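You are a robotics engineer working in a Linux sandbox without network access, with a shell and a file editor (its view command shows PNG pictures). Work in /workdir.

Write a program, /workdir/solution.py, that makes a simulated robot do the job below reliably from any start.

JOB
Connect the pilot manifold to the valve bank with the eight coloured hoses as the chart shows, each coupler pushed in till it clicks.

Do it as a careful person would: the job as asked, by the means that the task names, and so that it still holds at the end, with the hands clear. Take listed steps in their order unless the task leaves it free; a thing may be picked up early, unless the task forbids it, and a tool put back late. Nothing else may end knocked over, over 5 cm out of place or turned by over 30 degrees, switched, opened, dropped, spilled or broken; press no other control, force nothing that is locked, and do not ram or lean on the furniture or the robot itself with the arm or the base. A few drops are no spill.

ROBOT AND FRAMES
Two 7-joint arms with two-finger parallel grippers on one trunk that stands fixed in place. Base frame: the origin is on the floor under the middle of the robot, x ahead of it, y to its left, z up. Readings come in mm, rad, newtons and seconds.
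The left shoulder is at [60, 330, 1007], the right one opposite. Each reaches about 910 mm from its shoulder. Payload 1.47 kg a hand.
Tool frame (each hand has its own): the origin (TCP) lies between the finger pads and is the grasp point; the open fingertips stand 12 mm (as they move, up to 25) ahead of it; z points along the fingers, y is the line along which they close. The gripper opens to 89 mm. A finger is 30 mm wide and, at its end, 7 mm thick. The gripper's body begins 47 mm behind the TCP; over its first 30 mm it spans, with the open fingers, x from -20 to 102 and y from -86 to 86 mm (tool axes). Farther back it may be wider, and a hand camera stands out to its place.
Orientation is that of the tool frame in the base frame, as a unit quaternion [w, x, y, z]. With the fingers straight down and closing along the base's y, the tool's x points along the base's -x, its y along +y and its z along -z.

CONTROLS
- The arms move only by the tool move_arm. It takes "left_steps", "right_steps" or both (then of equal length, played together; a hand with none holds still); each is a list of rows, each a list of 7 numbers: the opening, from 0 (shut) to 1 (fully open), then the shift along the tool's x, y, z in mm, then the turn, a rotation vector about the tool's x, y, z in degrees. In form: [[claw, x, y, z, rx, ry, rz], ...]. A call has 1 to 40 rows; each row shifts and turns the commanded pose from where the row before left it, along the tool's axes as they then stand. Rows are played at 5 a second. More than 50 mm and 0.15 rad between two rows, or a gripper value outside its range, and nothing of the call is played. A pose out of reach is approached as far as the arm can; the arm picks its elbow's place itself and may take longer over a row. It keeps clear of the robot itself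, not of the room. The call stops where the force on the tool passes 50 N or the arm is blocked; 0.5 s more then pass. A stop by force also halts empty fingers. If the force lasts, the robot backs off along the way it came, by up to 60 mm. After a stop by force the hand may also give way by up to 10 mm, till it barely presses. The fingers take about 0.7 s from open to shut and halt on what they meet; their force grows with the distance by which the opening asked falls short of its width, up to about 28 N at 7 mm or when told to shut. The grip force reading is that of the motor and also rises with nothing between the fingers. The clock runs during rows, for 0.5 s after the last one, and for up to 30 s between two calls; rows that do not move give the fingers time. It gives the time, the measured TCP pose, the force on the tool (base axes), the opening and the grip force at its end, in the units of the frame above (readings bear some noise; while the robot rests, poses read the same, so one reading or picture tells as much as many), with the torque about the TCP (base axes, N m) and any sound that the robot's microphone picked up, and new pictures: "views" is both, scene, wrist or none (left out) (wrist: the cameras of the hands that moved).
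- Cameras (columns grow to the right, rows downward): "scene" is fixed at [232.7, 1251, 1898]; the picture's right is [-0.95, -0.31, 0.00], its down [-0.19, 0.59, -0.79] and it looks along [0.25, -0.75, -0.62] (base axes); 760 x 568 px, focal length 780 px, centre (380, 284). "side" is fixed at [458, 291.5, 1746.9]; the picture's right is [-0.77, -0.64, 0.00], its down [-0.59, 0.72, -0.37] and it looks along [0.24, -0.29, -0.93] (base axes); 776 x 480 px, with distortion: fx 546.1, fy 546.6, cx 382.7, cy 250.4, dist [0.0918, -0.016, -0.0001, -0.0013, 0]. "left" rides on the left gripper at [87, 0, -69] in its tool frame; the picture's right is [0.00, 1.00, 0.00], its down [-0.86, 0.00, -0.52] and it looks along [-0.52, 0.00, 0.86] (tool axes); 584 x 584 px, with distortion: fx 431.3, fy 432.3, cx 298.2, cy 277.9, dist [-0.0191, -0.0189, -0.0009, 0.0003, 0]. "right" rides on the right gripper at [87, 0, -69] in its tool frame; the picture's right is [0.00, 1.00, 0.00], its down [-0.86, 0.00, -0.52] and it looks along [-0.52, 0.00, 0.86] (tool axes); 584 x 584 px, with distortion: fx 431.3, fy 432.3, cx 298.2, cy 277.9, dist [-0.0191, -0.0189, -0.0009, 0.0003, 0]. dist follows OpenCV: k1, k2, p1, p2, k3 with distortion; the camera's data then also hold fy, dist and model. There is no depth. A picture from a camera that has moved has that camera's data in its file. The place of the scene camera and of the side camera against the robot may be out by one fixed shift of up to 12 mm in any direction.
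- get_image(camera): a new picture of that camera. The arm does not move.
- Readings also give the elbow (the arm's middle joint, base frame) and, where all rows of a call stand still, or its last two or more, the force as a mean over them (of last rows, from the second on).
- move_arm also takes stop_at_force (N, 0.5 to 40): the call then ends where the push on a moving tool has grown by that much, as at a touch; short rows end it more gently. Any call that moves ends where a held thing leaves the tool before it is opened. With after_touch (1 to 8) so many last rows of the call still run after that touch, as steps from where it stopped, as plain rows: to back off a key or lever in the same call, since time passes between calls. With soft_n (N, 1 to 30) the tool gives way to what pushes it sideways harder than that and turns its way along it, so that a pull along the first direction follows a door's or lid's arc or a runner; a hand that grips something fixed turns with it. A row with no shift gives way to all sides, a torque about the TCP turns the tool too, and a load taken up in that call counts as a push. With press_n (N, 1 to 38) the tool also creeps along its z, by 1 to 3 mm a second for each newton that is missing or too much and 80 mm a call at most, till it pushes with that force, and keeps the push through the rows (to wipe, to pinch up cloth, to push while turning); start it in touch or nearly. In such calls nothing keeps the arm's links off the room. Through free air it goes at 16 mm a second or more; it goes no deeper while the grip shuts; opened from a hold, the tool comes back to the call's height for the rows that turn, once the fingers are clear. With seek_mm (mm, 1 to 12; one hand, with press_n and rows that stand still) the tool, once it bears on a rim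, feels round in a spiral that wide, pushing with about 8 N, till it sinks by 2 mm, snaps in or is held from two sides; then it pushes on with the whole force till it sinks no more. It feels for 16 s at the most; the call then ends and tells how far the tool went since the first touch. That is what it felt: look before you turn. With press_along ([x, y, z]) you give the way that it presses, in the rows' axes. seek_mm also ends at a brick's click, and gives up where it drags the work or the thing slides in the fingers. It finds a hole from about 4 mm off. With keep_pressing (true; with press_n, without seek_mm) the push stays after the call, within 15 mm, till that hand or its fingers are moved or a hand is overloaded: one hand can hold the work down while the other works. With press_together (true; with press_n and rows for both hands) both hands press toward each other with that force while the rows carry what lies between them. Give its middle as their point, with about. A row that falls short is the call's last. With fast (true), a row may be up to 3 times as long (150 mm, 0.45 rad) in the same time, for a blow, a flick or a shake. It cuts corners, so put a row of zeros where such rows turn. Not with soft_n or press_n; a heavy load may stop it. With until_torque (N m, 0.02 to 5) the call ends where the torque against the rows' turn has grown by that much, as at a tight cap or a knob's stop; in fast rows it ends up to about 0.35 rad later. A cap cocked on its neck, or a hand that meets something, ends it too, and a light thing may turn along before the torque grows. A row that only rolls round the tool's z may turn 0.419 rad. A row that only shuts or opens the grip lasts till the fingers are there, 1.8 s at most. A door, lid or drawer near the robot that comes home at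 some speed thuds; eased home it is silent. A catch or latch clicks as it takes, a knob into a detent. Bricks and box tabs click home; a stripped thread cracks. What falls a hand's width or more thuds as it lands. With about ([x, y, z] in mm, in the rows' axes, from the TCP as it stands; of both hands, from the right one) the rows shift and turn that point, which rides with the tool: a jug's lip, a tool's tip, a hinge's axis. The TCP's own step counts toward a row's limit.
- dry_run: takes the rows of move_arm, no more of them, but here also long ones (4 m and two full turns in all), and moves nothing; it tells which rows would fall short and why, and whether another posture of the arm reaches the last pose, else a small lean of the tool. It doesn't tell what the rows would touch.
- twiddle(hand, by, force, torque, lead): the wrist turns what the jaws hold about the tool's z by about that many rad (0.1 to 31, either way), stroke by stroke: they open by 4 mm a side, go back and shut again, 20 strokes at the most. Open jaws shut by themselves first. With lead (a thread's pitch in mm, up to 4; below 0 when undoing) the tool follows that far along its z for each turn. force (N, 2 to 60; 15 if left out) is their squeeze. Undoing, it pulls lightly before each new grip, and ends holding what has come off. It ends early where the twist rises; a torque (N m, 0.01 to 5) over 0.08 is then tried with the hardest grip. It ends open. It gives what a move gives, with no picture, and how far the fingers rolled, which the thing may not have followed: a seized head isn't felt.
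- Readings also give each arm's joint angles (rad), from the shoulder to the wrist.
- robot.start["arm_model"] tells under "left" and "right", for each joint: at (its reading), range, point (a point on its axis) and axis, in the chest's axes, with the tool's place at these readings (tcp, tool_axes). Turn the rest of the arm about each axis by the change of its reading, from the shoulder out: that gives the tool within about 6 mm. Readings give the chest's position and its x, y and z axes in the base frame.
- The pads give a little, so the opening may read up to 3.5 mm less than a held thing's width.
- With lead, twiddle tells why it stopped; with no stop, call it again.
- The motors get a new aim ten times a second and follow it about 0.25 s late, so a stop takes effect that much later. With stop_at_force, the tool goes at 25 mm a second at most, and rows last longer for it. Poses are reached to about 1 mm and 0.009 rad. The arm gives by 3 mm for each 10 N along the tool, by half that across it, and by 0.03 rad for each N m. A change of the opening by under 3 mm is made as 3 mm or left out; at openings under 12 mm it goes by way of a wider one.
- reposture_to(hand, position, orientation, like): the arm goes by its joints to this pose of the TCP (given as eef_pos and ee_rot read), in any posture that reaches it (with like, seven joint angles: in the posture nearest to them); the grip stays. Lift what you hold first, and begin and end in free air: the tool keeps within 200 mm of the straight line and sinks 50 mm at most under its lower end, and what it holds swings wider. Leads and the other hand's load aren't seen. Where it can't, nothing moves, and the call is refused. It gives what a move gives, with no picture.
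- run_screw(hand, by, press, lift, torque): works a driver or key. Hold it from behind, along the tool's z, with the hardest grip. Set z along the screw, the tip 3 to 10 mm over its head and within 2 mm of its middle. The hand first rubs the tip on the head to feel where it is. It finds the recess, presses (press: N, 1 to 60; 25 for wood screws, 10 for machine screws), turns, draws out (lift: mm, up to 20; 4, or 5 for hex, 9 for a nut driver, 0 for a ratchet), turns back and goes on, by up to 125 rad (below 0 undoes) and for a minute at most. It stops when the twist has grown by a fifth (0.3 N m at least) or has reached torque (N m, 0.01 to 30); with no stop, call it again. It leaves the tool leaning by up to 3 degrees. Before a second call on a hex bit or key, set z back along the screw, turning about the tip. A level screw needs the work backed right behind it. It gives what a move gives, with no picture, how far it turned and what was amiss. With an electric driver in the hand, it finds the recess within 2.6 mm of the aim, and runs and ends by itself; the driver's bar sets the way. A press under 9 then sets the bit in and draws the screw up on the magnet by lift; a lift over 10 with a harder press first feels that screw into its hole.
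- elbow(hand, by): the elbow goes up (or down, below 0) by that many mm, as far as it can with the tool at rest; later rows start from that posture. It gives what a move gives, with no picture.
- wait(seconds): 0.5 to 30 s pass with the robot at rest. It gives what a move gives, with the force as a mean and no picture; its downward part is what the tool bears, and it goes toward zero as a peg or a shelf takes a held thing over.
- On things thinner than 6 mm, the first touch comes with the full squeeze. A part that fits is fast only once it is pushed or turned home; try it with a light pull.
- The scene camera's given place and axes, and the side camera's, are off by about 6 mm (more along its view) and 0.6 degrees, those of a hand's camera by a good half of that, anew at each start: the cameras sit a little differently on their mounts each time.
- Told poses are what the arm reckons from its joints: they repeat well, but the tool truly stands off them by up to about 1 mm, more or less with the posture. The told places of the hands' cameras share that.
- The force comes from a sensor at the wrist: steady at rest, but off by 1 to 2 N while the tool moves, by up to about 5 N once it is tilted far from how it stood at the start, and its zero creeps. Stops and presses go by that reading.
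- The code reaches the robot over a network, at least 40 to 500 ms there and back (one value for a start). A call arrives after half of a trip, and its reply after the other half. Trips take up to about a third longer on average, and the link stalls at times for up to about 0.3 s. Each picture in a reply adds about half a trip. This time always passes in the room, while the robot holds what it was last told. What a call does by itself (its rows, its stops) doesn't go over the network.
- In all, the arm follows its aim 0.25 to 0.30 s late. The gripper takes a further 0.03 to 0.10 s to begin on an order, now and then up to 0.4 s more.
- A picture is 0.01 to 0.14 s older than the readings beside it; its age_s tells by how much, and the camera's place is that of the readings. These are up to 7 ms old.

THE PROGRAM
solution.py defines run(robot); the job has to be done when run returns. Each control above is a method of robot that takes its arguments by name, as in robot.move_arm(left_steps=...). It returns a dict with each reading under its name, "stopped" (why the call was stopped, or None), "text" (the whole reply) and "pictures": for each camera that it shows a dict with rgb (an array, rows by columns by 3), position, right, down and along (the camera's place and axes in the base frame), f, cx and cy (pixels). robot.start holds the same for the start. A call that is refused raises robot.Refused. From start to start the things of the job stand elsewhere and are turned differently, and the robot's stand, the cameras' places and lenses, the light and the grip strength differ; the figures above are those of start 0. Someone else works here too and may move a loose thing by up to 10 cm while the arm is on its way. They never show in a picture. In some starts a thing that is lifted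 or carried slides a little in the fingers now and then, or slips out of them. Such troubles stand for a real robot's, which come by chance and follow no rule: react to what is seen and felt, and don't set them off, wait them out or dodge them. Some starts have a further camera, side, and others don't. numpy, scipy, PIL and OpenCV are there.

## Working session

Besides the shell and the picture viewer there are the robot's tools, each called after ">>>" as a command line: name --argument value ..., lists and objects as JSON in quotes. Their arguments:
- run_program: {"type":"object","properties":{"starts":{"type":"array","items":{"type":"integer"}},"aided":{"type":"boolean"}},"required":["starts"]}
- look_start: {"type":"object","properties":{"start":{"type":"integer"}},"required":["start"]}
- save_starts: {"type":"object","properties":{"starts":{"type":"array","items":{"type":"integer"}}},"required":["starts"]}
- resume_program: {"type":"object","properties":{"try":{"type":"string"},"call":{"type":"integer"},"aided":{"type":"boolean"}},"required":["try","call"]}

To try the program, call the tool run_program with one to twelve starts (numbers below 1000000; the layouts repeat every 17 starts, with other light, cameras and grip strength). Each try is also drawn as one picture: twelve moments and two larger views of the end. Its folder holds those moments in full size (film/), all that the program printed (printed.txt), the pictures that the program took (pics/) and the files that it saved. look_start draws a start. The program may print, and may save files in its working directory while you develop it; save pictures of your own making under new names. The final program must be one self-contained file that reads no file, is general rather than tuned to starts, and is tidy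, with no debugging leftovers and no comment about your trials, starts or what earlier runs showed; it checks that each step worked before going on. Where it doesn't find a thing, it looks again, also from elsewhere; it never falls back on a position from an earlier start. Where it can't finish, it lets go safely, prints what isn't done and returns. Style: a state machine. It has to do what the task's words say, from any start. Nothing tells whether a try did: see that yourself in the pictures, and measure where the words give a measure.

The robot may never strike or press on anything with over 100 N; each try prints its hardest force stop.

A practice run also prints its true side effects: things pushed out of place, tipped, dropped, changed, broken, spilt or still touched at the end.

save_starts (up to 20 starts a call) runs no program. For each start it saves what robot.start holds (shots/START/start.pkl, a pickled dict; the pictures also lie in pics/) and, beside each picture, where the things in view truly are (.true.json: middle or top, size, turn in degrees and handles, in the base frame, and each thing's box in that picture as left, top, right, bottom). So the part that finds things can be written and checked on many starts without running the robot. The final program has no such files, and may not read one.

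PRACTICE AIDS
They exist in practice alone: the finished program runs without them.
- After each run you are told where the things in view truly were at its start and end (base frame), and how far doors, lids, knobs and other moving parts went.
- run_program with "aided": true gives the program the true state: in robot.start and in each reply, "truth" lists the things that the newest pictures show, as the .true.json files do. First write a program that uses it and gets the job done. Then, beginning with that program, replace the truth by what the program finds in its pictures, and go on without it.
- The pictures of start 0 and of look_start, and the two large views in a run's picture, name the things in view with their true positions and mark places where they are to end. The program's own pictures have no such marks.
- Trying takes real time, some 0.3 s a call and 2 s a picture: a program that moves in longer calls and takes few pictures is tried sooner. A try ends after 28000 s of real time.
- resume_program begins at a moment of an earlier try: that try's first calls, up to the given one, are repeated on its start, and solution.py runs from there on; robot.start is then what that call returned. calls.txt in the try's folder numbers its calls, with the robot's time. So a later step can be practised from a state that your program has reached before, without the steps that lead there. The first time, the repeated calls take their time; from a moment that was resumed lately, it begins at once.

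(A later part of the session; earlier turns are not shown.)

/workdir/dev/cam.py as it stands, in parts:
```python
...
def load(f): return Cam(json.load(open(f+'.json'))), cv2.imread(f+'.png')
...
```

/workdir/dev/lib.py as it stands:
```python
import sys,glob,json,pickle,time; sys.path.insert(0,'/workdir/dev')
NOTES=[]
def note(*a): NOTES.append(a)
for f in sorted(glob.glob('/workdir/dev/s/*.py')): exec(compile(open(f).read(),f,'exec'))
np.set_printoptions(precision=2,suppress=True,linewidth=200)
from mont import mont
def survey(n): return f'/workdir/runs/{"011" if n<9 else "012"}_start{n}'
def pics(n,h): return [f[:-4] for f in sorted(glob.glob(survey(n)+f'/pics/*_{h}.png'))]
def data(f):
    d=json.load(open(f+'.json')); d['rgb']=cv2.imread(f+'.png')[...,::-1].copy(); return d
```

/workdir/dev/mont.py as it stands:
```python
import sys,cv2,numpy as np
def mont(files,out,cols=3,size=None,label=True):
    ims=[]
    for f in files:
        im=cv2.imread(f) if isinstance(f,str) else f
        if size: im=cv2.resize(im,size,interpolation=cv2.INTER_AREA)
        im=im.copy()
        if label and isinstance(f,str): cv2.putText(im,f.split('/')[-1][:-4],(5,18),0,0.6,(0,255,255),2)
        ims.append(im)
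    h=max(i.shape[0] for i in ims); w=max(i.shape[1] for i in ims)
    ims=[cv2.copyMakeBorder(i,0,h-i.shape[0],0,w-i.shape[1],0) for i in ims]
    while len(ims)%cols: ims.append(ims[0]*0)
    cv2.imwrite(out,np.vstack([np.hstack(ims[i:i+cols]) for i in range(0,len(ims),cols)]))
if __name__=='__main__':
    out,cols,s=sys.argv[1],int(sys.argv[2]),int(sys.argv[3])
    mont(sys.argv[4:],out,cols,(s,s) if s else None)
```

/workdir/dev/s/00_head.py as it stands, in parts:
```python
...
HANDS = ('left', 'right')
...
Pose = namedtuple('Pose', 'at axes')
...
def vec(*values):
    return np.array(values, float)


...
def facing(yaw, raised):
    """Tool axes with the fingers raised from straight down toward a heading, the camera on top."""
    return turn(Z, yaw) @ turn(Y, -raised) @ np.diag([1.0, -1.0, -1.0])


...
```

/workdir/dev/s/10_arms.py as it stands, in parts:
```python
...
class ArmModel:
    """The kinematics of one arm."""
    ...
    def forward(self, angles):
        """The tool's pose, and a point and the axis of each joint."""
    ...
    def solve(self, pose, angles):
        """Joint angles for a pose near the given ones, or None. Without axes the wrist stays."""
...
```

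```bash
cd /workdir && cat > dev/brief.sh <<'EOF'
#!/bin/bash
# brief log: no repo lines, no plain moves
grep -v -E '^#[0-9]+ repo' "$1/log.txt" | grep -E 'PIC|HEARD|^  |STOP [^T]' | sed -E 's/ F\[[^]]*\]//g; s/  +/ /g; s/\.0([],])/\1/g' | cut -c1-${2:-190}
EOF
chmod +x dev/brief.sh; dev/brief.sh runs/015_start8 | sed -n '8,400p' | grep -v -E 'coupler |STATE (approach|take|next|back|bring|lift|withdraw|latch|enter)'; echo; echo; dev/brief.sh runs/015_start3 | sed -n '8,400p' | grep -v -E 'coupler |STATE (approach|take|next|back|bring|lift|withdraw|latch|enter)'; tail -12 runs/015_start3/log.txt | cut -c1-220
```

```text
 STATE find red
#25 move t=45.2 | l [ 620.1 299.8 1130.3] g88.8 | r [ 619.9 -300.6 1130.7] g88.8 PIC [743, 304, 747]y5.0t90 [816, -179, 747]y-11.0t90
 grasp left [744. 293.9 766.5] [-0. 0.2 -1. ] 36 True 0.0
#26 move t=50.2 | l [744.6 294.6 816.9] g36.0 PIC [743, 304, 747]y5.0t90 [816, -179, 747]y-11.0t90
 grasp left [743.9 293.4 766.5] [-0. 0.2 -1. ] 36 True 0.0
 took [0.6 0.3 0.9] 16.4
 STATE hang red
#39 get_ t= PIC [602, 343, 1326]y0.0t112 [607, 276, 859]y-117.0t2
#40 get_ t= PIC [602, 343, 1326]y0.0t112 [607, 274, 859]y-117.0t2
#41 get_ t= PIC [602, 343, 1326]y0.0t112 [606, 271, 859]y-117.0t2
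#42 get_ t= PIC [602, 343, 1326]y0.0t112 [606, 271, 859]y-117.0t2
#43 get_ t= PIC [602, 343, 1326]y0.0t112 [606, 272, 859]y-117.0t2
#44 get_ t= PIC [602, 343, 1326]y0.0t112 [606, 273, 859]y-117.0t2
 STATE catch red
#45 move t=87.3 | r [533.7 220.6 850.5] g88.8 PIC [602, 344, 1326]y0.0t112 [606, 273, 859]y-117.0t2
#46 move t=88.7 | r [594.2 222.9 870. ] g88.8 PIC [603, 343, 1326]y0.0t112 [606, 273, 859]y-117.0t2
 hanging [607.1 273.9 859.7] [-2.2 -0.6 57.3] 0.47
 STATE gauge red
#53 move t=101.1 | l [540.2 64.9 900.5] g16.8 | r [540. -65. 899.3] g15.6 PIC [553, 49, 889]y-20.0t1 [550, -54, 888]y-118.0t0
 held left [-5.6 0. 22. ] -0.73 0.33 world [553.2 49.3 890.4]
 held right [-5.7 -0. 17.2] 1.08 0.19 world [550. -53. 890.1]
#54 move t=104.4 | l [705.1 178.1 858. ] g16.8 | r [712.6 -36.7 856.9] g15.6 PIC [725, 171, 848]y10.0t1 [727, -33, 845]y-153.0t1
 port left 1 [-0.1 0.1 0. ]
 port right 1 [ 0.1 -0.1 0. ]
#55 move t=106.0 | l [704.8 179.2 829.8] g16.4 | r [712.4 -36.9 829.5] g15.6 PIC [724, 172, 819]y10.0t1 [727, -33, 818]y-153.0t1
 entered left [-0.2 -0.5 -0. ]
 entered right [0. 0.3 1.2]
#64 move t=117.0 HEARD snap | l [716.5 173.5 836. ] g8.0
 latched {'left'}
#67 move t=124.5 | l [563.4 279.4 939.3] g26.0 | r [ 562.2 -278.4 939.1] g25.6 PIC [724, 171, 803]y12.0t0 [727, -33, 804]y-153.0t0
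 STATE find yellow
#74 move t=135.6 | l [ 620.2 299.5 1130.2] g88.4 | r [ 620.1 -299.6 1130.4] g88.4 PIC [899, 182, 747]y-4.0t90 [868, -314, 747]y-4.0t90
 grasp right [ 866. -316.8 767.2] [ 0.5 0.5 -0.7] 52.76 False 52.94
#75 move t=140.5 | r [ 865.9 -315.4 816.6] g52.4 PIC [899, 182, 747]y-4.0t90 [868, -314, 747]y-4.0t90
 grasp right [ 865.5 -316.9 767.2] [ 0.5 0.5 -0.7] 52.36 False 52.27
 took [ 0.3 -0.2 2.3] 16.8
 STATE drag yellow
 STATE find yellow
#83 move t=154.2 | l [ 620.1 300.8 1130.4] g88.4 | r [ 620.9 -301. 1131. ] g88.8 PIC [885, -10, 747]y-14.0t90 [702, -467, 747]y-38.0t90
 grasp right [ 711.3 -457.1 766.5] [-0.1 -0.2 -1. ] 36 True 0.0
#84 move t=158.5 | r [ 711.9 -457.7 816.5] g36.0 PIC [885, -10, 747]y-14.0t90 [702, -467, 747]y-38.0t90
 grasp right [ 710.6 -457.1 766.5] [-0.1 -0.2 -1. ] 36 True 0.0
 took [ 0.5 -0.4 1.7] 16.4
 STATE hang yellow
#96 get_ t= PIC [605, -271, 856]y-3.0t1 [604, -345, 1325]y148.0t112
#97 get_ t= PIC [604, -270, 856]y-3.0t1 [604, -345, 1325]y148.0t112
#98 get_ t= PIC [605, -273, 856]y-3.0t2 [604, -345, 1325]y148.0t112
#99 get_ t= PIC [606, -278, 856]y-3.0t2 [604, -345, 1325]y148.0t112
#100 get_ t= PIC [606, -279, 856]y-3.0t2 [604, -345, 1325]y148.0t112
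#101 get_ t= PIC [606, -278, 856]y-3.0t2 [604, -345, 1325]y148.0t112
 STATE catch yellow
#102 move t=189.9 | l [ 568.3 -192.8 849.7] g88.4 PIC [606, -276, 856]y-3.0t2 [604, -345, 1325]y148.0t112
#103 move t=191.3 | l [ 560.3 -251.3 871. ] g88.4 PIC [606, -276, 856]y-3.0t2 [604, -346, 1325]y148.0t112
 hanging [ 607. -276.4 856.3] [-1.6 2.4 57.2] 0.44
 STATE gauge yellow
#110 move t=204.1 | l [540.1 65.7 900.8] g15.6 | r [539.2 -65.1 900.7] g16.8 PIC [550, 53, 890]y-2.0t1 [553, -50, 889]y-100.0t1
 held left [-6. 0. 17.8] -1.13 0.24 world [550.5 53.3 891.3]
 held right [-5.7 0. 23. ] 0.86 0.33 world [552.9 -48.8 890.4]
#111 move t=207.4 | l [709. 84.8 856.9] g15.6 | r [ 707. -130.6 858.1] g16.8 PIC [724, 79, 846]y29.0t0 [727, -126, 846]y-134.0t1
 port left 1 [-0.4 0. 0. ]
 port right 1 [-0.4 -0.3 0. ]
#112 move t=208.8 | l [708.7 85.5 828.9] g15.6 | r [ 707. -130.3 830.5] g16.8 PIC [724, 80, 819]y29.0t0 [727, -125, 819]y-134.0t1
 entered left [-0.3 -0.5 0.5]
 entered right [0.7 0.7 0.9]
#122 move t=221.3 HEARD snap | r [ 719.9 -126.4 836.2] g8.0
 latched {'right'}
#124 move t=226.9 | l [561.1 280.1 937.3] g25.6 | r [ 564.5 -279.5 939.8] g25.6 PIC [724, 79, 804]y32.0t0 [727, -125, 803]y-134.0t0
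 STATE find green
#131 move t=239.5 | l [ 620. 300.5 1130.6] g88.4 | r [ 619.7 -300.4 1131. ] g88.4 PIC [544, 221, 747]y-1.0t90 [532, -276, 747]y-1.0t90
 grasp right [ 534. -264.6 766.5] [-0. -0.2 -1. ] 36 True 0.0
#132 move t=244.6 | r [ 533.4 -264.6 815.8] g35.6 PIC [544, 221, 747]y-1.0t90 [532, -276, 747]y-1.0t90
 grasp right [ 533.3 -263.5 766.5] [-0. -0.2 -1. ] 36 True 0.0
 took [ 0.5 -0.5 1.5] 16.4
 STATE hang green
#145 get_ t= PIC [605, -276, 855]y-4.0t2 [602, -344, 1325]y147.0t112
#146 get_ t= PIC [605, -275, 855]y-4.0t2 [602, -344, 1325]y147.0t112
#147 get_ t= PIC [605, -275, 855]y-4.0t2 [602, -344, 1325]y147.0t112
#148 get_ t= PIC [605, -275, 855]y-4.0t2 [603, -344, 1324]y147.0t112
#149 get_ t= PIC [605, -275, 855]y-4.0t2 [603, -344, 1324]y147.0t112
#150 get_ t= PIC [605, -275, 855]y-4.0t2 [603, -344, 1324]y147.0t112
 STATE catch green
#151 move t=284.4 | l [ 568.6 -193.6 850.4] g88.4 PIC [605, -275, 855]y-4.0t2 [603, -344, 1324]y147.0t112
#152 move t=286.5 | l [ 560.4 -250.5 870.6] g88.4 PIC [605, -275, 855]y-4.0t2 [603, -344, 1324]y147.0t112
 hanging [ 606.2 -275.6 855.1] [-1.5 2.2 57.2] 0.37
 STATE gauge green
#159 move t=299.9 | l [541. 65.1 900. ] g15.6 | r [539.9 -65.6 900.9] g16.8 PIC [551, 53, 891]y-3.0t1 [553, -50, 889]y-99.0t1
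 held left [-4.8 -0. 17.1] -0.41 0.18 world [551.1 53. 891.7]
 held right [-4.9 0. 22.4] 0.59 0.24 world [553.3 -49.6 891.4]
#160 move t=303.2 | l [709.1 38.7 856.6] g15.6 | r [ 657.5 -176.3 857.2] g16.8 PIC [723, 34, 847]y27.0t0 [677, -171, 845]y-134.0t1
 port left 1 [-0.3 -0.2 0. ]
 port right 1 [-0.2 -0.2 0. ]
#161 move t=304.8 | l [709.2 38.7 827.7] g15.6 | r [ 657.7 -177.2 829.5] g16.8 PIC [724, 33, 819]y27.0t0 [678, -172, 818]y-134.0t1
 entered left [ 0.1 -0.1 0.4]
 entered right [-0.1 0.5 10.8]
 sought right [-1.5 1.9 0.1]
#172 move t=336.3 HEARD snap | r [ 667.5 -173. 836.4] g8.0
 latched {'right'}
#174 move t=341.9 | l [562.9 280. 937.9] g25.6 | r [ 566. -278.5 936.5] g25.6 PIC [724, 33, 804]y15.0t0 [677, -171, 803]y-124.0t0


 STATE find red
#25 move t=43.6 | l [ 619.5 300.4 1130.8] g88.8 | r [ 619.3 -299.8 1130.9] g88.8 PIC [799, 290, 747]y0.0t90 [804, -207, 747]y0.0t90
 grasp right [ 804.2 -213. 768.3] [ 0.1 0.6 -0.8] 36.58 False 24.3
#26 move t=49.3 | r [ 805.7 -213.7 818.6] g36.8 PIC [799, 290, 747]y0.0t90 [804, -207, 747]y0.0t90
 grasp right [ 803.2 -211.1 768.3] [ 0.1 0.6 -0.8] 36.08 False 22.8
 took [-0.2 -0.1 1.3] 16.5
 STATE drag red
 STATE find red
#33 move t=63.1 | l [ 620.3 299.9 1131.9] g88.8 | r [ 619.1 -300.2 1131.1] g88.8 PIC [790, 23, 747]y-8.0t90 [700, -466, 747]y-10.0t90
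 grasp right [ 702.7 -455.9 766.9] [-0. -0.2 -1. ] 36 True 0.0
#34 move t=67.8 | r [ 702.1 -455.5 816.1] g35.5 PIC [790, 23, 747]y-8.0t90 [700, -466, 747]y-10.0t90
 grasp right [ 702.8 -455.1 766.9] [-0. -0.2 -1. ] 36 True 0.0
 took [ 0.8 -0.3 1.2] 16.8
 STATE hang red
#47 get_ t= PIC [606, -275, 858]y-3.0t2 [602, -344, 1325]y148.0t112
#48 get_ t= PIC [606, -274, 858]y-3.0t2 [602, -344, 1325]y148.0t112
#49 get_ t= PIC [606, -274, 858]y-3.0t2 [602, -344, 1325]y148.0t112
#50 get_ t= PIC [606, -274, 858]y-3.0t2 [602, -344, 1325]y148.0t112
#51 get_ t= PIC [606, -274, 858]y-3.0t2 [602, -344, 1325]y148.0t112
#52 get_ t= PIC [606, -274, 858]y-3.0t2 [602, -344, 1325]y148.0t112
 STATE catch red
#53 move t=102.8 | l [ 568.5 -191.6 850.6] g88.8 PIC [606, -274, 858]y-3.0t2 [602, -344, 1325]y148.0t112
#54 move t=104.1 | l [ 559.5 -252.1 871.8] g88.8 PIC [606, -274, 858]y-3.0t2 [602, -344, 1325]y148.0t112
 hanging [ 607.6 -275.9 858.9] [-2.9 0.5 57.2] 0.45
 STATE gauge red
#61 move t=116.1 | l [540.2 64.5 901. ] g15.5 | r [540.2 -64.8 901.9] g16.8 PIC [550, 54, 890]y-1.0t0 [553, -49, 890]y-101.0t1
 held left [-5.1 -0. 16.9] -0.63 0.16 world [550.2 52.7 892.5]
 held right [-5. -0. 22.] -0.38 0.31 world [553.3 -49.1 892.4]
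#62 move t=119.3 | l [711.1 174.5 854.9] g15.5 | r [707.5 -39.2 857.4] g16.8 PIC [725, 170, 844]y29.0t0 [727, -34, 846]y-136.0t0
 port left 1 [-0.3 0.4 0. ]
 port right 1 [-0.6 -0.1 0. ]
#63 move t=120.6 | l [710.6 175.9 829.3] g15.5 | r [707.4 -39.2 829.3] g16.5 PIC [725, 172, 819]y29.0t0 [727, -34, 818]y-136.0t1
 entered left [ 0.1 0. 11.2]
#65 move t=130.1 STOP stopped in row 2 (left hand): it sank and bears again, or is held from two sides; the commanded pose is now the measured one | l [711. 174.9 814.5] g14.5
 sought left [ 0.6 -1. 0.9]
 entered right [-0.3 0.6 10.2]
 sought right [-0.7 1.4 -0.3]
#74 move t=157.8 HEARD snap | l [717.6 172. 835.9] g8.0
 latched {'left'}
#77 move t=164.5 | l [564.1 280.3 939.8] g25.5 | r [ 562.6 -281.3 939.1] g26.0 PIC [724, 171, 803]y37.0t0 [727, -33, 804]y-116.0t0
 STATE find yellow
#84 move t=175.1 | l [ 619.6 299.8 1131. ] g88.8 | r [ 619.9 -299.9 1130.7] g88.8 PIC [840, 283, 747]y3.0t90 [865, -213, 747]y3.0t90
 grasp left [839.2 286. 768.3] [ 0.3 -0.5 -0.8] 47.12 False 40.2
#85 move t=179.9 | l [839.9 284.5 818.5] g46.8 PIC [840, 283, 747]y3.0t90 [865, -213, 747]y3.0t90
 grasp left [840.7 286.3 768.3] [ 0.3 -0.5 -0.8] 46.35 False 38.91
 took [0. 0.4 1.4] 16.5
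 STATE drag yellow
 STATE find yellow
#93 move t=193.6 | l [ 621.3 300.2 1130.5] g88.8 | r [ 619.9 -300.1 1130.6] g88.8 PIC [702, 467, 747]y30.0t90 [864, 7, 747]y5.0t90
 grasp left [709.9 455.8 766.9] [-0.1 0.2 -1. ] 36 True 0.0
#94 move t=197.9 | l [711.1 455. 817.3] g36.0 PIC [702, 467, 747]y30.0t90 [864, 7, 747]y5.0t90
 grasp left [710.1 456.1 766.9] [-0.1 0.2 -1. ] 36 True 0.0
 took [-0.1 0.1 0.6] 16.5
 STATE hang yellow
#106 get_ t= PIC [601, 346, 1326]y0.0t112 [606, 281, 858]y-117.0t3
#107 get_ t= PIC [601, 346, 1326]y0.0t112 [605, 280, 858]y-117.0t3
#108 get_ t= PIC [601, 346, 1326]y0.0t112 [605, 279, 858]y-117.0t2
#109 get_ t= PIC [601, 346, 1326]y0.0t112 [605, 277, 858]y-117.0t2
#110 get_ t= PIC [601, 346, 1326]y0.0t112 [604, 276, 858]y-117.0t2
#111 get_ t= PIC [601, 346, 1326]y0.0t112 [604, 274, 858]y-117.0t2
 STATE catch yellow
#112 move t=227.6 | r [534. 221. 850.8] g88.8 PIC [601, 346, 1326]y0.0t112 [604, 276, 858]y-117.0t2
#113 move t=228.8 | r [594.3 222.9 870.4] g88.8 PIC [601, 346, 1326]y0.0t112 [604, 276, 858]y-117.0t2
 hanging [604.6 274.9 860.1] [-2.2 -2.7 57.2] 0.47
 STATE gauge yellow
#120 move t=240.8 | l [539.4 65.3 901.3] g16.8 | r [540.1 -65.3 900.7] g15.5 PIC [553, 50, 888]y-21.0t1 [551, -53, 888]y-118.0t1
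 held left [-6.2 0. 23.4] -0.43 0.31 world [553.3 48.7 890.5]
 held right [-7.1 -0. 18.7] -2.5 0.23 world [550.9 -52.4 889.9]
#121 move t=244.0 | l [705.7 84.2 858.6] g16.8 | r [ 711.1 -129.8 858.4] g15.5 PIC [726, 78, 846]y8.0t1 [728, -125, 846]y-152.0t1
 port left 2 [0.1 0.5 0. ]
 port right 1 [-0.3 0.1 0. ]
#122 move t=245.3 | l [704.2 86. 831.4] g16.8 | r [ 710.4 -129.8 830.2] g15.5 PIC [724, 80, 819]y8.0t0 [727, -126, 818]y-153.0t1
 entered left [-0.7 -0.9 0.5]
 entered right [ 0.7 0.7 10.5]
#125 move t=255.3 STOP stopped in row 2 (right hand): it sank and bears again, or is held from two sides; the commanded pose is now the measured one | r [ 709.2 -130. 815.3] g14.5
 sought right [-1.3 0.3 -0.2]
#126 move t=255.9 STOP stopped in row 1 (right hand): the arm was blocked (forearm on something outside); the commanded pose is now the measured one | l [704.3 84.9 816.6] g26.5
 TROUBLE stopped in row 1 (right hand): the arm was blocked (forearm on something outside); the commanded pose is now the measured one
 STATE recover yellow
   port right 1 [-0.3  0.1  0. ]
#122 move t=245.3 | l [704.2  86.  831.4] F[-0.8  0.3  0.5] g16.8 | r [ 710.4 -129.8  830.2] F[-0.2  0.6 -0.3] g15.5 PIC [724.0, 80.0, 819.0]y8.0t0 [727.0, -126.0, 818.0]y-153.0t1
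#123 move t=246.6 | l [704.1  85.1 816.6] F[-1.7 -1.3  1.4] g16.5
   entered left [-0.7 -0.9  0.5]
#124 move t=247.8 STOP TOUCH | r [ 711.2 -129.6  826. ] F[-0.3  0.3  0. ] g14.5
   entered right [ 0.7  0.7 10.5]
#125 move t=255.3 STOP stopped in row 2 (right hand): it sank and bears again, or is held from two sides; the commanded pose is now the measured one | r [ 709.2 -130.   815.3] F[2.9 1.8 5.3] g14.5
   sought right [-1.3  0.3 -0.2]
   STATE latch yellow
#126 move t=255.9 STOP stopped in row 1 (right hand): the arm was blocked (forearm on something outside); the commanded pose is now the measured one | l [704.3  84.9 816.6] F[-0.7  0.4  1.1] g26.5
   TROUBLE stopped in row 1 (right hand): the arm was blocked (forearm on something outside); the commanded pose is now the measured one
   STATE recover yellow
```

```bash
cd /workdir && cat > /tmp/a.py <<'EOF'
import sys; sys.path.insert(0,'/workdir/dev')
from lib import *
st=pickle.load(open('/workdir/shots/0/start.pkl','rb'))
M={h:ArmModel(st,h) for h in HANDS}
for run in sys.argv[1:]:
  print(run)
  for l in open(run+'/replies.jsonl'):
    r=json.loads(l)
    if 'time' not in r: continue
    for h in HANDS:
        p=np.array(r[h+'_eef_pos'])
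        if p[0]>640 and p[2]<835 and r[h+'_joint angles'][5]<0:
            q=np.array(r[h+'_joint angles']); t,pts,ax=M[h].forward(q)
            print(r['n'],r['colour'],h[0],p.round(),q,'elbow',np.round(r[h+'_elbow']),'wrist',pts[5].round(), (r['stopped'] or '')[:0])
EOF
python3 /tmp/a.py runs/015_start3 | awk 'NR%2==1' | cut -c1-200; python3 /tmp/a.py runs/015_start8 | awk 'NR%6==1' | cut -c1-200; ls runs/015_start3/film
```

```text
runs/015_start3
63 red r [707. -39. 829.] [ 0.08  1.2   0.63  1.74  0.19 -1.17 -0.64] elbow [ 345. -276. 1075.] wrist [450. -60. 819.] 
64 red r [707. -39. 829.] [ 0.08  1.2   0.63  1.74  0.2  -1.17 -0.65] elbow [ 345. -276. 1075.] wrist [450. -60. 819.] 
65 red r [707. -39. 829.] [ 0.08  1.2   0.63  1.74  0.2  -1.17 -0.65] elbow [ 345. -276. 1075.] wrist [450. -60. 819.] 
66 red r [707. -39. 825.] [ 0.09  1.21  0.62  1.73  0.19 -1.17 -0.64] elbow [ 345. -274. 1072.] wrist [450. -59. 815.] 
67 red r [707. -38. 814.] [ 0.13  1.24  0.58  1.68  0.2  -1.2  -0.6 ] elbow [ 345. -263. 1061.] wrist [450. -56. 798.] 
68 red r [707. -38. 814.] [ 0.13  1.24  0.58  1.68  0.2  -1.2  -0.6 ] elbow [ 345. -263. 1061.] wrist [450. -56. 798.] 
70 red r [707. -38. 814.] [ 0.13  1.24  0.58  1.68  0.2  -1.2  -0.6 ] elbow [ 345. -263. 1061.] wrist [450. -56. 798.] 
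72 red r [719. -36. 834.] [ 0.12  1.16  0.59  1.71  0.24 -1.1  -0.62] elbow [ 341. -268. 1084.] wrist [461. -58. 829.] 
76 red r [720. -35. 834.] [ 0.12  1.19  0.58  1.68  0.2  -1.13 -0.59] elbow [ 342. -266. 1076.] wrist [463. -58. 819.] 
122 yellow r [ 710. -130.  830.] [-0.16  1.17  0.63  1.91 -0.03 -1.2  -0.58] elbow [ 347. -346. 1083.] wrist [ 454. -154.  809.] 
123 yellow r [ 711. -130.  830.] [-0.16  1.17  0.63  1.91 -0.03 -1.2  -0.58] elbow [ 347. -346. 1083.] wrist [ 455. -155.  809.] 
124 yellow r [ 711. -130.  826.] [-0.15  1.18  0.62  1.89 -0.04 -1.21 -0.58] elbow [ 349. -344. 1078.] wrist [ 455. -155.  802.] 
125 yellow r [ 709. -130.  815.] [-0.14  1.25  0.59  1.84 -0.1  -1.26 -0.54] elbow [ 353. -341. 1059.] wrist [ 456. -157.  778.] 
126 yellow r [ 709. -130.  816.] [-0.14  1.25  0.59  1.84 -0.1  -1.26 -0.54] elbow [ 353. -341. 1059.] wrist [ 455. -157.  779.] 
runs/015_start8
57 red r [713. -36. 816.] [ 0.07  1.24  0.65  1.7   0.19 -1.13 -0.67] elbow [ 347. -277. 1064.] wrist [456. -58. 812.] 
112 yellow l [709.  86. 829.] [-0.11  1.17  0.65  1.87 -0.04 -1.13 -0.59] elbow [ 348.  331. 1082.] wrist [455. 131. 814.] 
115 yellow l [708.  84. 815.] [-0.1   1.22  0.63  1.84 -0.07 -1.15 -0.58] elbow [ 351.  329. 1069.] wrist [455. 131. 798.] 
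161 green r [ 658. -177.  830.] [-0.27  1.03  0.58  2.19 -0.08 -1.28 -0.5 ] elbow [ 332. -374. 1119.] wrist [ 402. -209.  817.] 
164 green r [ 656. -174.  815.] [-0.2   1.11  0.56  2.13 -0.02 -1.37 -0.52] elbow [ 342. -358. 1099.] wrist [ 399. -189.  796.] 
00_0s.png
01_18s.png
02_30s.png
03_49s.png
04_69s.png
05_93s.png
06_107s.png
07_130s.png
08_165s.png
09_194s.png
10_221s.png
11_256s.png
```

View /workdir/runs/015_start3/film.png

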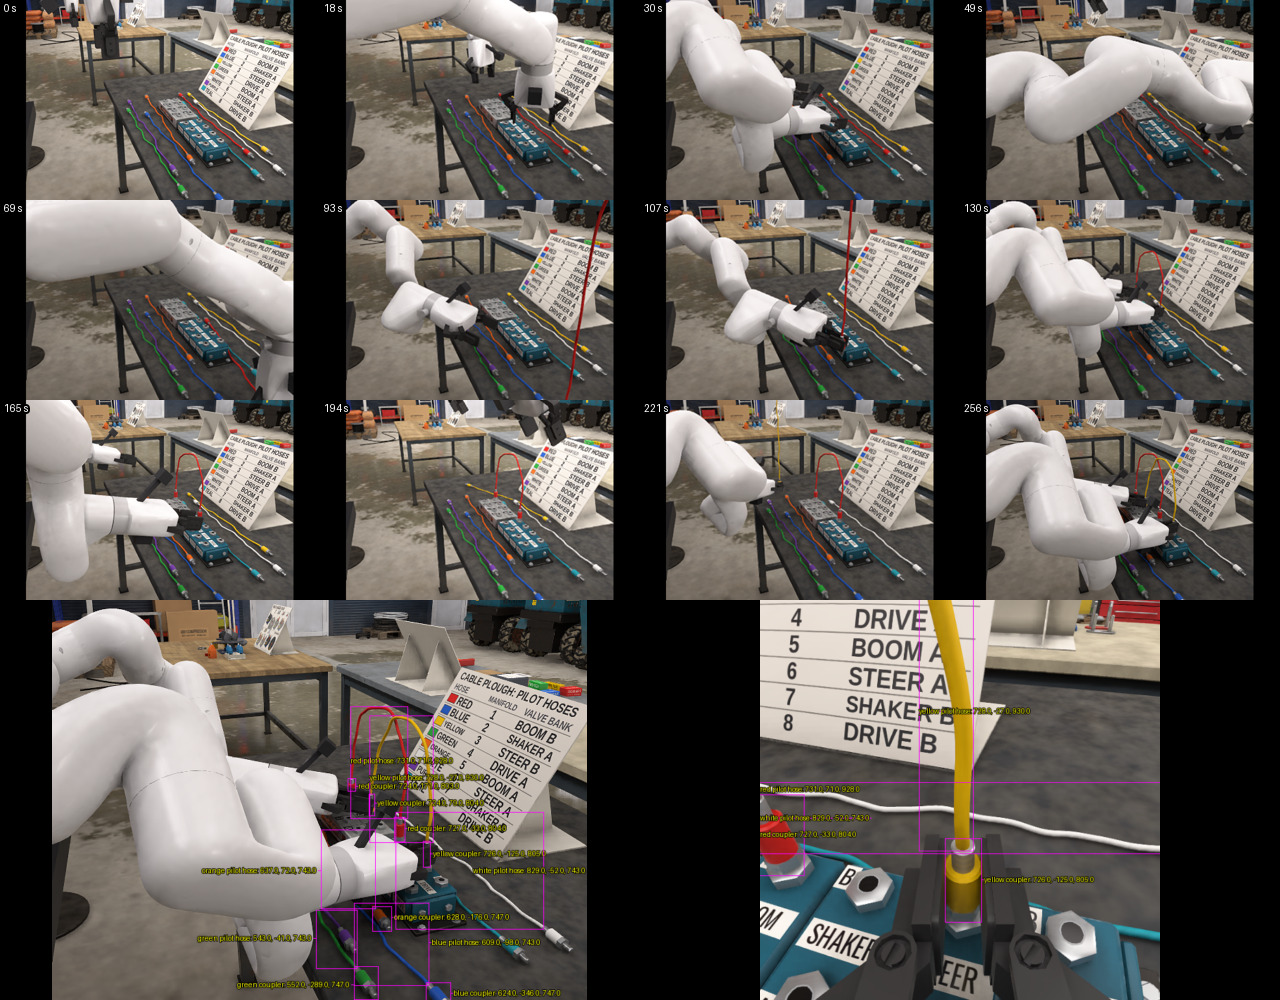

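```bash
cd /workdir && cat > /tmp/a.py <<'EOF'
import sys; sys.path.insert(0,'/workdir/dev')
from lib import *
st=pickle.load(open('/workdir/shots/0/start.pkl','rb'))
print(np.array(st['arm_model']['right']['range']).T)
M={h:ArmModel(st,h) for h in HANDS}
rng=np.random.default_rng(0)
m=M['right']
for lean in (12,20,30):
 for yaw in (15,45,60,75,90):
    axes=facing(yaw,90-lean); pose=Pose(vec(727,-171,803)-axes@(-6,0,19),axes)
    sols=[]
    for i in range(150):
        q=m.solve(pose,rng.uniform(np.maximum(m.low,-3.1),np.minimum(m.high,3.1)))
        if q is not None:
            t,p,a=m.forward(q); sols.append((p[5][2],q,p[3],p[5]))
    sols=[s for s in sols if s[2][2]>900 and s[2][1]<-250]
    sols.sort(key=lambda s:-s[0])
    print(lean,yaw,len(sols))
    for s in sols[:1]+sols[len(sols)//2:len(sols)//2+1]+sols[-1:]: print('    ',s[1],s[2].round(),s[3].round())
EOF
python3 /tmp/a.py
```

```text
[[-3.05 -2.02 -3.05 -0.05 -3.05 -1.66 -3.05]
 [ 3.05  2.06  3.05  3.16  3.05  3.11  3.05]]
12 15 20
     [ 2.41 -1.88 -1.76  2.   -0.14 -1.05 -1.65] [ 300. -476.  908.] [ 459. -164.  870.]
     [-0.53  1.41  0.98  1.98 -0.15 -1.12 -0.99] [ 335. -442. 1025.] [ 452. -179.  824.]
     [ 0.16  1.03  0.06  1.95 -0.06 -1.19 -0.04] [ 334. -281. 1114.] [ 461. -239.  790.]
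12 45 73
     [ 2.21 -1.46 -1.83  1.74  1.8   0.06  2.97] [ 276. -534. 1025.] [ 564. -352.  938.]
     [-1.    1.69  1.22  1.97 -0.48 -0.25 -1.28] [ 258. -546.  954.] [ 489. -306.  843.]
     [-0.63  1.31  0.67  1.68 -1.28 -0.68 -0.01] [ 316. -477. 1043.] [ 532. -365.  790.]
12 60 62
     [-0.52  0.94  0.59  1.7   1.53  0.8  -2.59] [ 303. -435. 1144.] [ 570. -364.  928.]
     [-0.63  1.93  1.83  0.94  2.42 -0.8   1.76] [ 315. -453.  916.] [ 664. -430.  878.]
     [ 2.82 -1.4  -2.85  1.02 -1.72 -1.04  0.76] [ 347. -410. 1007.] [ 637. -431.  810.]
12 75 36
     [-0.16  0.98  0.06  1.44  1.5   1.29 -2.4 ] [ 330. -370. 1125.] [ 613. -396.  919.]
     [ 2.37 -1.32 -2.14  1.5   0.61  0.76 -2.12] [ 300. -500. 1053.] [ 600. -396.  903.]
     [ 2.18 -1.93 -1.61  1.5  -0.59  0.75 -1.44] [ 260. -524.  903.] [ 587. -403.  854.]
12 90 57
     [ 0.04  1.27 -0.39  0.99  1.65  1.74 -2.25] [ 355. -339. 1049.] [ 667. -420.  911.]
     [-0.58  1.43  0.92  1.05  0.43  1.2  -1.99] [ 330. -456. 1016.] [ 658. -423.  895.]
     [-0.69  1.98  1.81  1.03 -0.68  1.27 -1.53] [ 304. -465.  903.] [ 651. -430.  861.]
20 15 17
     [ 2.44 -1.89 -1.61  1.99  0.14 -1.09 -1.88] [ 305. -470.  912.] [ 477. -163.  921.]
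     [ 2.67 -1.22 -2.22  2.02  0.07 -1.01 -0.92] [ 334. -424. 1078.] [ 457. -181.  857.]
     [ 0.13  0.91  0.1   2.02 -0.04 -1.   -0.07] [ 321. -290. 1146.] [ 461. -236.  828.]
20 45 73
     [-0.73  1.05  1.01  1.77  1.88  0.24 -2.97] [ 290. -475. 1130.] [ 561. -320.  970.]
     [-0.86  1.52  1.14  1.5  -2.61 -0.18  1.07] [ 289. -521. 1001.] [ 590. -402.  865.]
     [ 2.11 -1.81 -1.85  1.75 -1.86  0.13  0.  ] [ 248. -545.  924.] [ 533. -365.  828.]
20 60 72
     [-0.33  0.82  0.39  1.71  1.57  0.79 -2.47] [ 300. -391. 1172.] [ 572. -344.  956.]
     [-0.62  1.91  1.95  1.05  2.04 -0.85  2.1 ] [ 319. -454.  927.] [ 667. -407.  935.]
     [-0.21  1.28  0.08  1.08 -1.65 -1.04  0.85] [ 350. -388. 1041.] [ 644. -429.  852.]
20 75 34
     [-0.01  0.92 -0.12  1.47  1.52  1.26 -2.33] [ 325. -338. 1143.] [ 614. -379.  949.]
     [ 2.32 -1.36 -2.02  1.56  0.24  0.63 -1.84] [ 292. -512. 1046.] [ 594. -385.  918.]
     [ 2.2  -1.94 -1.54  1.51 -0.87  0.82 -1.21] [ 263. -521.  902.] [ 592. -401.  875.]
20 90 57
     [ 0.04  1.17 -0.32  1.06  1.48  1.61 -2.23] [ 349. -334. 1077.] [ 667. -403.  943.]
     [ 2.49 -1.45 -2.05  1.14  0.12  1.09 -1.82] [ 322. -471. 1018.] [ 653. -412.  917.]
     [-0.7   1.96  1.84  1.09 -0.85  1.28 -1.41] [ 304. -469.  909.] [ 652. -423.  888.]
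30 15 38
     [-0.24  0.69  0.49  1.81 -2.97  0.35  2.66] [ 282. -359. 1203.] [ 549. -255. 1000.]
     [ 2.14 -1.76 -1.7   1.98 -2.69  0.84  1.1 ] [ 258. -544.  944.] [ 508. -300.  912.]
     [-2.8  -0.79  2.97  2.05 -0.14 -0.75  0.19] [ 293. -257. 1177.] [ 475. -253.  876.]
30 45 70
     [-0.75  1.29  1.29  1.57  2.02 -0.26  2.97] [ 304. -487. 1076.] [ 602. -314. 1006.]
     [-0.7   1.26  1.09  1.41  2.97 -0.25  2.05] [ 310. -478. 1075.] [ 626. -367.  972.]
     [-1.03  1.79  1.4   1.79 -1.84  0.4   0.02] [ 250. -548.  935.] [ 540. -359.  875.]
30 60 84
     [ 2.66 -1.94 -0.93  1.05  1.6  -1.08  2.35] [ 331. -426.  930.] [ 673. -372.  988.]
     [ 2.31 -1.19 -2.04  1.82  0.21  0.19 -1.6 ] [ 284. -506. 1093.] [ 548. -329.  943.]
     [ 2.13 -1.92 -1.6   1.71 -1.4   0.64 -0.62] [ 250. -536.  906.] [ 560. -373.  887.]
30 75 40
     [ 0.32  0.93 -0.53  1.48  1.63  1.34 -2.23] [ 317. -274. 1147.] [ 616. -352.  982.]
     [-0.81  1.3   1.13  1.58 -0.02  0.59 -1.57] [ 294. -505. 1063.] [ 595. -371.  941.]
     [ 2.24 -1.94 -1.45  1.5  -1.13  0.94 -1.  ] [ 271. -514.  906.] [ 601. -394.  906.]
30 90 50
     [ 0.23  1.13 -0.6   1.12  1.55  1.61 -2.2 ] [ 343. -294. 1092.] [ 665. -376.  980.]
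     [ 2.62 -1.21 -2.34  1.19  0.34  1.06 -1.87] [ 328. -440. 1078.] [ 654. -387.  961.]
     [-0.67  1.98  1.96  1.13 -1.12  1.36 -1.26] [ 308. -463.  909.] [ 655. -410.  921.]
```

```bash
cd /workdir && cat > /tmp/a.py <<'EOF'
import sys; sys.path.insert(0,'/workdir/dev')
from lib import *
st=pickle.load(open('/workdir/shots/0/start.pkl','rb'))
M={h:ArmModel(st,h) for h in HANDS}
run=sys.argv[1]; a,b=map(int,sys.argv[2:4])
for l in open(run+'/replies.jsonl'):
    r=json.loads(l)
    if 'time' not in r or not a<=r['n']<=b: continue
    for h in sys.argv[4:] or HANDS:
        p=np.array(r[h+'_eef_pos']); w,x,y,z=r[h+'_ee_rot']; R=Rotation.from_quat([x,y,z,w]).as_matrix()
        q=np.array(r[h+'_joint angles']); t,pts,ax=M[h].forward(q)
        print(r['n'],h[0],p,'lean %.1f yaw %.1f roll %.1f'%(-np.degrees(np.arcsin(R[2,2])),np.degrees(np.arctan2(R[1,2],R[0,2])),np.degrees(np.arcsin(R[2,1]))),'F',r[h+'_force'],'T',r[h+'_wrist_torque'],'g',r[h+'_finger_gap'],'wrist',pts[5].round(),'elb',np.round(r[h+'_elbow']),(r['stopped'] or '')[:30],r.get('heard') or '')
EOF
cp /tmp/a.py dev/poses.py; python3 dev/poses.py runs/015_start0 62 75 left;python3 dev/poses.py runs/015_start0 62 75 right; sed -n 72,76p runs/015_start0/calls.txt | cut -c1-600; head -1 runs/015_start0/replies.jsonl | cut -c1-900
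```

```text
62 l [699.3 179.1 859.3] lean 13.1 yaw -20.4 roll 0.2 F [-0.2, 0.1, -0.4] T [-0.01, 0.02, 0.01] g 14.7 wrist [448. 237. 848.] elb [ 321.  389. 1138.]  
63 l [699.1 178.3 832.3] lean 13.0 yaw -19.7 roll 0.1 F [0.0, 0.0, -0.2] T [0.01, 0.06, 0.03] g 14.7 wrist [447. 233. 822.] elb [ 331.  386. 1115.]  
64 l [698.9 179.2 817. ] lean 13.1 yaw -20.2 roll 0.0 F [0.0, 0.0, 0.1] T [0.01, 0.05, 0.01] g 14.7 wrist [448. 236. 806.] elb [ 336.  387. 1103.]  
65 l [698.9 179.3 817.1] lean 13.3 yaw -20.1 roll -0.2 F [-0.1, -0.2, -0.2] T [0.0, 0.01, 0.04] g 14.7 wrist [447. 236. 807.] elb [ 336.  387. 1104.]  
66 l [699.1 179.3 816. ] lean 13.3 yaw -20.1 roll -0.3 F [-0.4, 0.0, 0.1] T [0.01, 0.03, 0.02] g 26.2 wrist [447. 235. 807.] elb [ 336.  387. 1103.]  
67 l [714.7 173.1 843.5] lean 11.9 yaw -20.2 roll 0.2 F [-0.4, 0.2, -0.5] T [-0.03, -0.06, 0.0] g 26.2 wrist [463. 229. 828.] elb [ 332.  387. 1113.]  
68 l [714.7 173.2 843.6] lean 11.9 yaw -20.2 roll 0.2 F [-0.1, 0.2, -0.2] T [-0.02, -0.01, -0.02] g 8.0 wrist [463. 229. 828.] elb [ 332.  387. 1113.]  
69 l [714.7 173.1 843.6] lean 11.9 yaw -20.2 roll 0.2 F [-0.4, -0.2, -0.3] T [-0.02, -0.03, 0.06] g 8.0 wrist [463. 229. 828.] elb [ 332.  387. 1113.]  
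70 l [714.7 173.1 843.6] lean 11.9 yaw -20.2 roll 0.2 F [-0.3, 0.1, -0.1] T [-0.02, -0.02, 0.01] g 8.0 wrist [463. 230. 828.] elb [ 332.  387. 1113.]  
71 l [714.7 173.1 843.6] lean 11.9 yaw -20.2 roll 0.2 F [-0.5, 0.2, -0.5] T [-0.04, -0.07, 0.01] g 8.0 wrist [463. 229. 828.] elb [ 332.  387. 1113.]  
72 l [716.3 172.3 835.4] lean 9.9 yaw -19.9 roll -0.2 F [-5.9, 1.6, 22.7] T [-0.1, -0.19, 0.03] g 8.0 wrist [466. 228. 811.] elb [ 338.  385. 1098.]  snap
73 l [716.3 172.3 835.4] lean 9.9 yaw -19.9 roll -0.2 F [-7.3, 1.7, 23.5] T [-0.07, -0.07, 0.02] g 8.0 wrist [467. 227. 811.] elb [ 338.  385. 1097.]  
74 l [715.3 172.9 835.7] lean 9.5 yaw -20.0 roll -0.1 F [0.0, -0.1, -0.1] T [-0.01, 0.0, 0.02] g 25.6 wrist [465. 228. 808.] elb [ 339.  385. 1097.]  
75 l [565.3 279.2 939.8] lean 14.3 yaw 0.0 roll -0.9 F [-0.2, 0.1, 0.3] T [0.0, 0.05, -0.01] g 25.6 wrist [308. 253. 931.] elb [ 226.  376. 1250.]  
62 r [710.8 -38.  856.9] lean 11.1 yaw 15.2 roll 0.2 F [-0.6, -0.7, -1.9] T [0.07, -0.23, 0.07] g 16.0 wrist [454. -59. 846.] elb [ 342. -284. 1091.]  
63 r [710.6 -37.8 827.1] lean 11.7 yaw 14.8 roll -0.3 F [-0.4, -0.2, -1.6] T [0.05, -0.19, 0.0] g 16.0 wrist [453. -56. 819.] elb [ 347. -281. 1068.]  
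64 r [710.4 -37.6 827.5] lean 11.7 yaw 15.0 roll -0.3 F [-0.4, 0.0, -1.7] T [0.05, -0.21, -0.02] g 16.0 wrist [453. -56. 820.] elb [ 347. -281. 1068.]  
65 r [710.6 -37.4 813.1] lean 11.3 yaw 14.8 roll -0.1 F [-1.5, 0.7, 0.6] T [0.1, -0.19, 0.02] g 16.0 wrist [454. -56. 803.] elb [ 349. -277. 1055.]  
66 r [710.6 -37.4 813.1] lean 11.3 yaw 14.5 roll -0.1 F [-1.6, 2.2, 0.9] T [0.16, -0.24, 0.05] g 16.0 wrist [453. -56. 802.] elb [ 349. -277. 1055.]  
67 r [710.6 -37.4 813.1] lean 11.3 yaw 14.5 roll -0.1 F [-1.4, 2.5, 0.9] T [0.17, -0.24, 0.05] g 16.0 wrist [453. -56. 802.] elb [ 349. -277. 1055.]  
68 r [710.6 -37.4 813.1] lean 11.3 yaw 14.7 roll -0.1 F [-1.4, 2.2, 1.0] T [0.16, -0.23, 0.06] g 16.0 wrist [453. -56. 802.] elb [ 349. -277. 1055.]  
69 r [710.9 -38.5 811.7] lean 11.3 yaw 14.5 roll -0.1 F [-0.8, -0.7, -1.4] T [0.07, -0.23, 0.07] g 25.6 wrist [454. -57. 801.] elb [ 349. -277. 1054.]  
70 r [716.8 -36.4 843.6] lean 12.0 yaw 15.1 roll 0.3 F [-1.2, -0.7, -1.4] T [0.07, -0.24, 0.06] g 25.6 wrist [460. -56. 837.] elb [ 344. -281. 1081.]  
71 r [717.  -36.6 843.5] lean 11.9 yaw 15.1 roll 0.3 F [-1.1, -1.0, -1.5] T [0.07, -0.24, 0.08] g 8.0 wrist [460. -56. 837.] elb [ 344. -281. 1081.]  
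72 r [716.5 -36.6 843.7] lean 11.9 yaw 15.1 roll 0.3 F [-0.7, -0.4, -1.0] T [0.04, -0.17, 0.02] g 8.0 wrist [459. -56. 836.] elb [ 344. -281. 1081.]  snap
73 r [719.7 -35.1 837.1] lean 10.1 yaw 14.3 roll 0.0 F [-4.2, -1.2, 20.1] T [0.12, -0.36, 0.04] g 8.0 wrist [463. -52. 821.] elb [ 346. -275. 1067.]  
74 r [719.4 -35.1 838.2] lean 10.0 yaw 14.3 roll 0.1 F [-0.7, -0.4, -1.5] T [0.06, -0.24, 0.04] g 25.9 wrist [462. -53. 822.] elb [ 346. -274. 1069.]  
75 r [ 563.9 -280.8  937.6] lean 14.2 yaw 0.3 roll 0.3 F [-0.8, -0.6, -2.0] T [0.01, -0.33, 0.09] g 25.9 wrist [ 307. -253.  930.] elb [ 230. -391. 1244.]  
72 145.3 s move_arm
73 147.1 s move_arm
74 149.8 s move_arm
75 153.4 s move_arm
76 155.3 s reposture_to
{"n": 1, "name": "reposture_to", "colour": null, "stopped": null, "time": 2.1, "left_eef_pos": [506.9, 143.8, 1030.6], "left_ee_rot": [0.096, -0.5, 0.86, -0.034], "left_force": [-0.3, 0.0, 0.0], "left_wrist_torque": [-0.01, -0.02, -0.01], "left_finger_gap": 89.0, "left_grip_force": 0.0, "left_joint angles": [0.588, -0.112, -0.136, 2.028, -0.155, 1.065, -1.571], "left_elbow": [79.9, 325.0, 1304.0], "right_eef_pos": [419.6, -195.6, 1011.8], "right_ee_rot": [0.0, 0.0, 1.0, 0.0], "right_force": [-0.1, 0.1, 0.1], "right_wrist_torque": [-0.01, -0.02, 0.0], "right_finger_gap": 89.0, "right_grip_force": 0.1, "right_joint angles": [1.405, -0.531, -0.866, 2.213, -0.41, 1.312, -2.421], "right_elbow": [80.0, -454.1, 1276.9], "chest position": [0.1, -0.0, 1007.1], "chest axes": [[1.0, 0.0, 0.0], [0.0, 1.0, 0.0], [0.0, 0.0, 1.0]], "truth": [{"name": "red pilot hose", "centre": [794.0, 72.0, 743.0], "c
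```

```bash
cd /workdir && grep -n -i -B3 -A4 -E 'snap|pop' runs/014_start8/log.txt | cut -c1-220 | head -70; grep -n -E 'stop_at_force|press_n' dev/e5.py | cut -c1-200
```

```text
90-     left [704.0, 132.0, 849.6] F [0.9, 3.4, 0.9] gap 26.4 q [-0.24  1.06  0.64  2.01 -0.1  -1.1  -0.54]
91-#34 grip t=66.2 real=81 stop=None heard=None 
92-     left [704.1, 131.9, 850.0] F [1.5, 3.6, 0.8] gap 4.4 q [-0.24  1.07  0.64  2.   -0.11 -1.12 -0.54]
93:#35 push t=68.5 real=86 stop=stopped in row 1 (left hand): the force on the tool changed by as much as was asked; the commanded pose now lies on the row's line, as far along as the tool got heard=snap 
94-     left [704.8, 131.8, 847.3] F [-2.6, 5.7, 3.4] gap 4.4 q [-0.22  1.12  0.62  1.96 -0.16 -1.18 -0.53]
95-     ERR left [ 0.7 -0.1 37.3] 3.1
96-#36 pic left t=None real=87 stop=None heard=None 
97-      T blue coupler [724.0, 125.0, 803.0] yaw 14.0 tilt 0
--
106-     right [660.3, -83.4, 842.6] F [-0.3, -0.2, 0.1] gap 26.4 q [-0.03  1.05  0.62  2.04  0.15 -1.28 -0.56]
107-#41 grip t=75.5 real=97 stop=None heard=None 
108-     right [660.4, -83.4, 842.9] F [-0.3, -0.2, 0.3] gap 8.4 q [-0.03  1.05  0.62  2.04  0.15 -1.28 -0.56]
109:#42 press t=77.9 real=100 stop=None heard=snap 
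110-     right [661.5, -82.7, 836.9] F [-10.5, -4.9, 34.7] gap 8.0 q [-0.    1.12  0.59  1.99  0.1  -1.34 -0.54]
111-#43 pic right t=None real=101 stop=None heard=None 
112-      T blue coupler [724.0, 125.0, 803.0] yaw 14.0 tilt 0
113-      T blue coupler [677.0, -79.0, 803.0] yaw -134.0 tilt 1
--
233-     ERR left [-0.56  0.07 -8.7 ] 1.0
234-#91 grip t=162.3 real=246 stop=None heard=None 
235-     left [704.8, 40.1, 836.3] F [1.3, 3.7, 0.4] gap 14.4 q [ 0.02  1.14  0.62  1.82  0.09 -1.1  -0.59]
236:#92 push t=164.6 real=252 stop=None heard=snap 
237-     left [707.5, 39.1, 815.8] F [-3.0, 5.0, 24.2] gap 14.8 q [ 0.04  1.23  0.59  1.74  0.03 -1.14 -0.57]
238-     ERR left [ 2.7 -1.  19.5] 2.4
239-#93 pic left t=None real=253 stop=None heard=None 
240-      T green coupler [724.0, 33.0, 803.0] yaw 38.0 tilt 0
--
249-     right [661.0, -175.4, 845.2] F [-0.5, -0.2, -0.1] gap 26.4 q [-0.24  0.99  0.56  2.19 -0.06 -1.27 -0.47]
250-#98 grip t=170.5 real=265 stop=None heard=None 
251-     right [660.9, -175.3, 845.5] F [-0.4, -0.3, 0.1] gap 8.0 q [-0.24  0.98  0.56  2.19 -0.06 -1.27 -0.47]
252:#99 press t=172.8 real=271 stop=None heard=snap 
253-     right [662.1, -174.8, 836.5] F [-11.2, -3.7, 35.6] gap 8.4 q [-0.22  1.06  0.54  2.14 -0.11 -1.34 -0.47]
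254-#100 pic right t=None real=272 stop=None heard=None 
255-      T green coupler [724.0, 33.0, 803.0] yaw 37.0 tilt 0
256-      T green coupler [677.0, -171.0, 803.0] yaw -143.0 tilt 1
--
372-     left [663.9, 177.4, 844.4] F [1.6, 3.3, 0.4] gap 26.4 q [-0.35  1.    0.61  2.2  -0.21 -1.2  -0.49]
373-#147 grip t=237.5 real=381 stop=None heard=None 
374-     left [663.7, 176.4, 844.6] F [1.3, 3.6, 0.5] gap 8.4 q [-0.35  1.    0.61  2.2  -0.21 -1.2  -0.49]
375:#148 push t=239.9 real=387 stop=stopped in row 1 (left hand): the force on the tool changed by as much as was asked; the commanded pose now lies on the row's line, as far along as the tool got heard=snap 
376-     left [664.9, 176.5, 836.1] F [-2.1, 4.6, 3.0] gap 8.4 q [-0.33  1.08  0.58  2.14 -0.26 -1.27 -0.49]
377-     ERR left [ 1.2  0.1 31.5] 3.3
378-#149 pic left t=None real=388 stop=None heard=None 
379-      T orange coupler [680.0, 171.0, 803.0] yaw 4.0 tilt 1
4:    b.go(A, [(p + Z * 4, R)], step=20); b.go(A, [(p - Z * 4, R)], stop_at_force=4, tag='touch')
36:        b.go(h, [at(h, -10)], stop_at_force=5, tag='enter')
38:            b.note(b.robot.move_arm(**{h + '_steps': [[0] * 7] * 2}, press_n=15, seek_mm=5, press_along=[float(v) for v in Rs[h].T @ -Z]), [h], 'seek')
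41:        b.go(h, [at(h, -14)], stop_at_force=8, tag='seat'); p = b.pose(h)[0]
43:        if h == 'left': b.go(h, [(b.pose(h)[0] - Z * 40, None)], stop_at_force=40, tag='push')
44:        else: b.note(b.robot.move_arm(**{h + '_steps': [[0] * 7] * 8}, press_n=36, press_along=[float(v) for v in Rs[h].T @ -Z]), [h], 'press')
```

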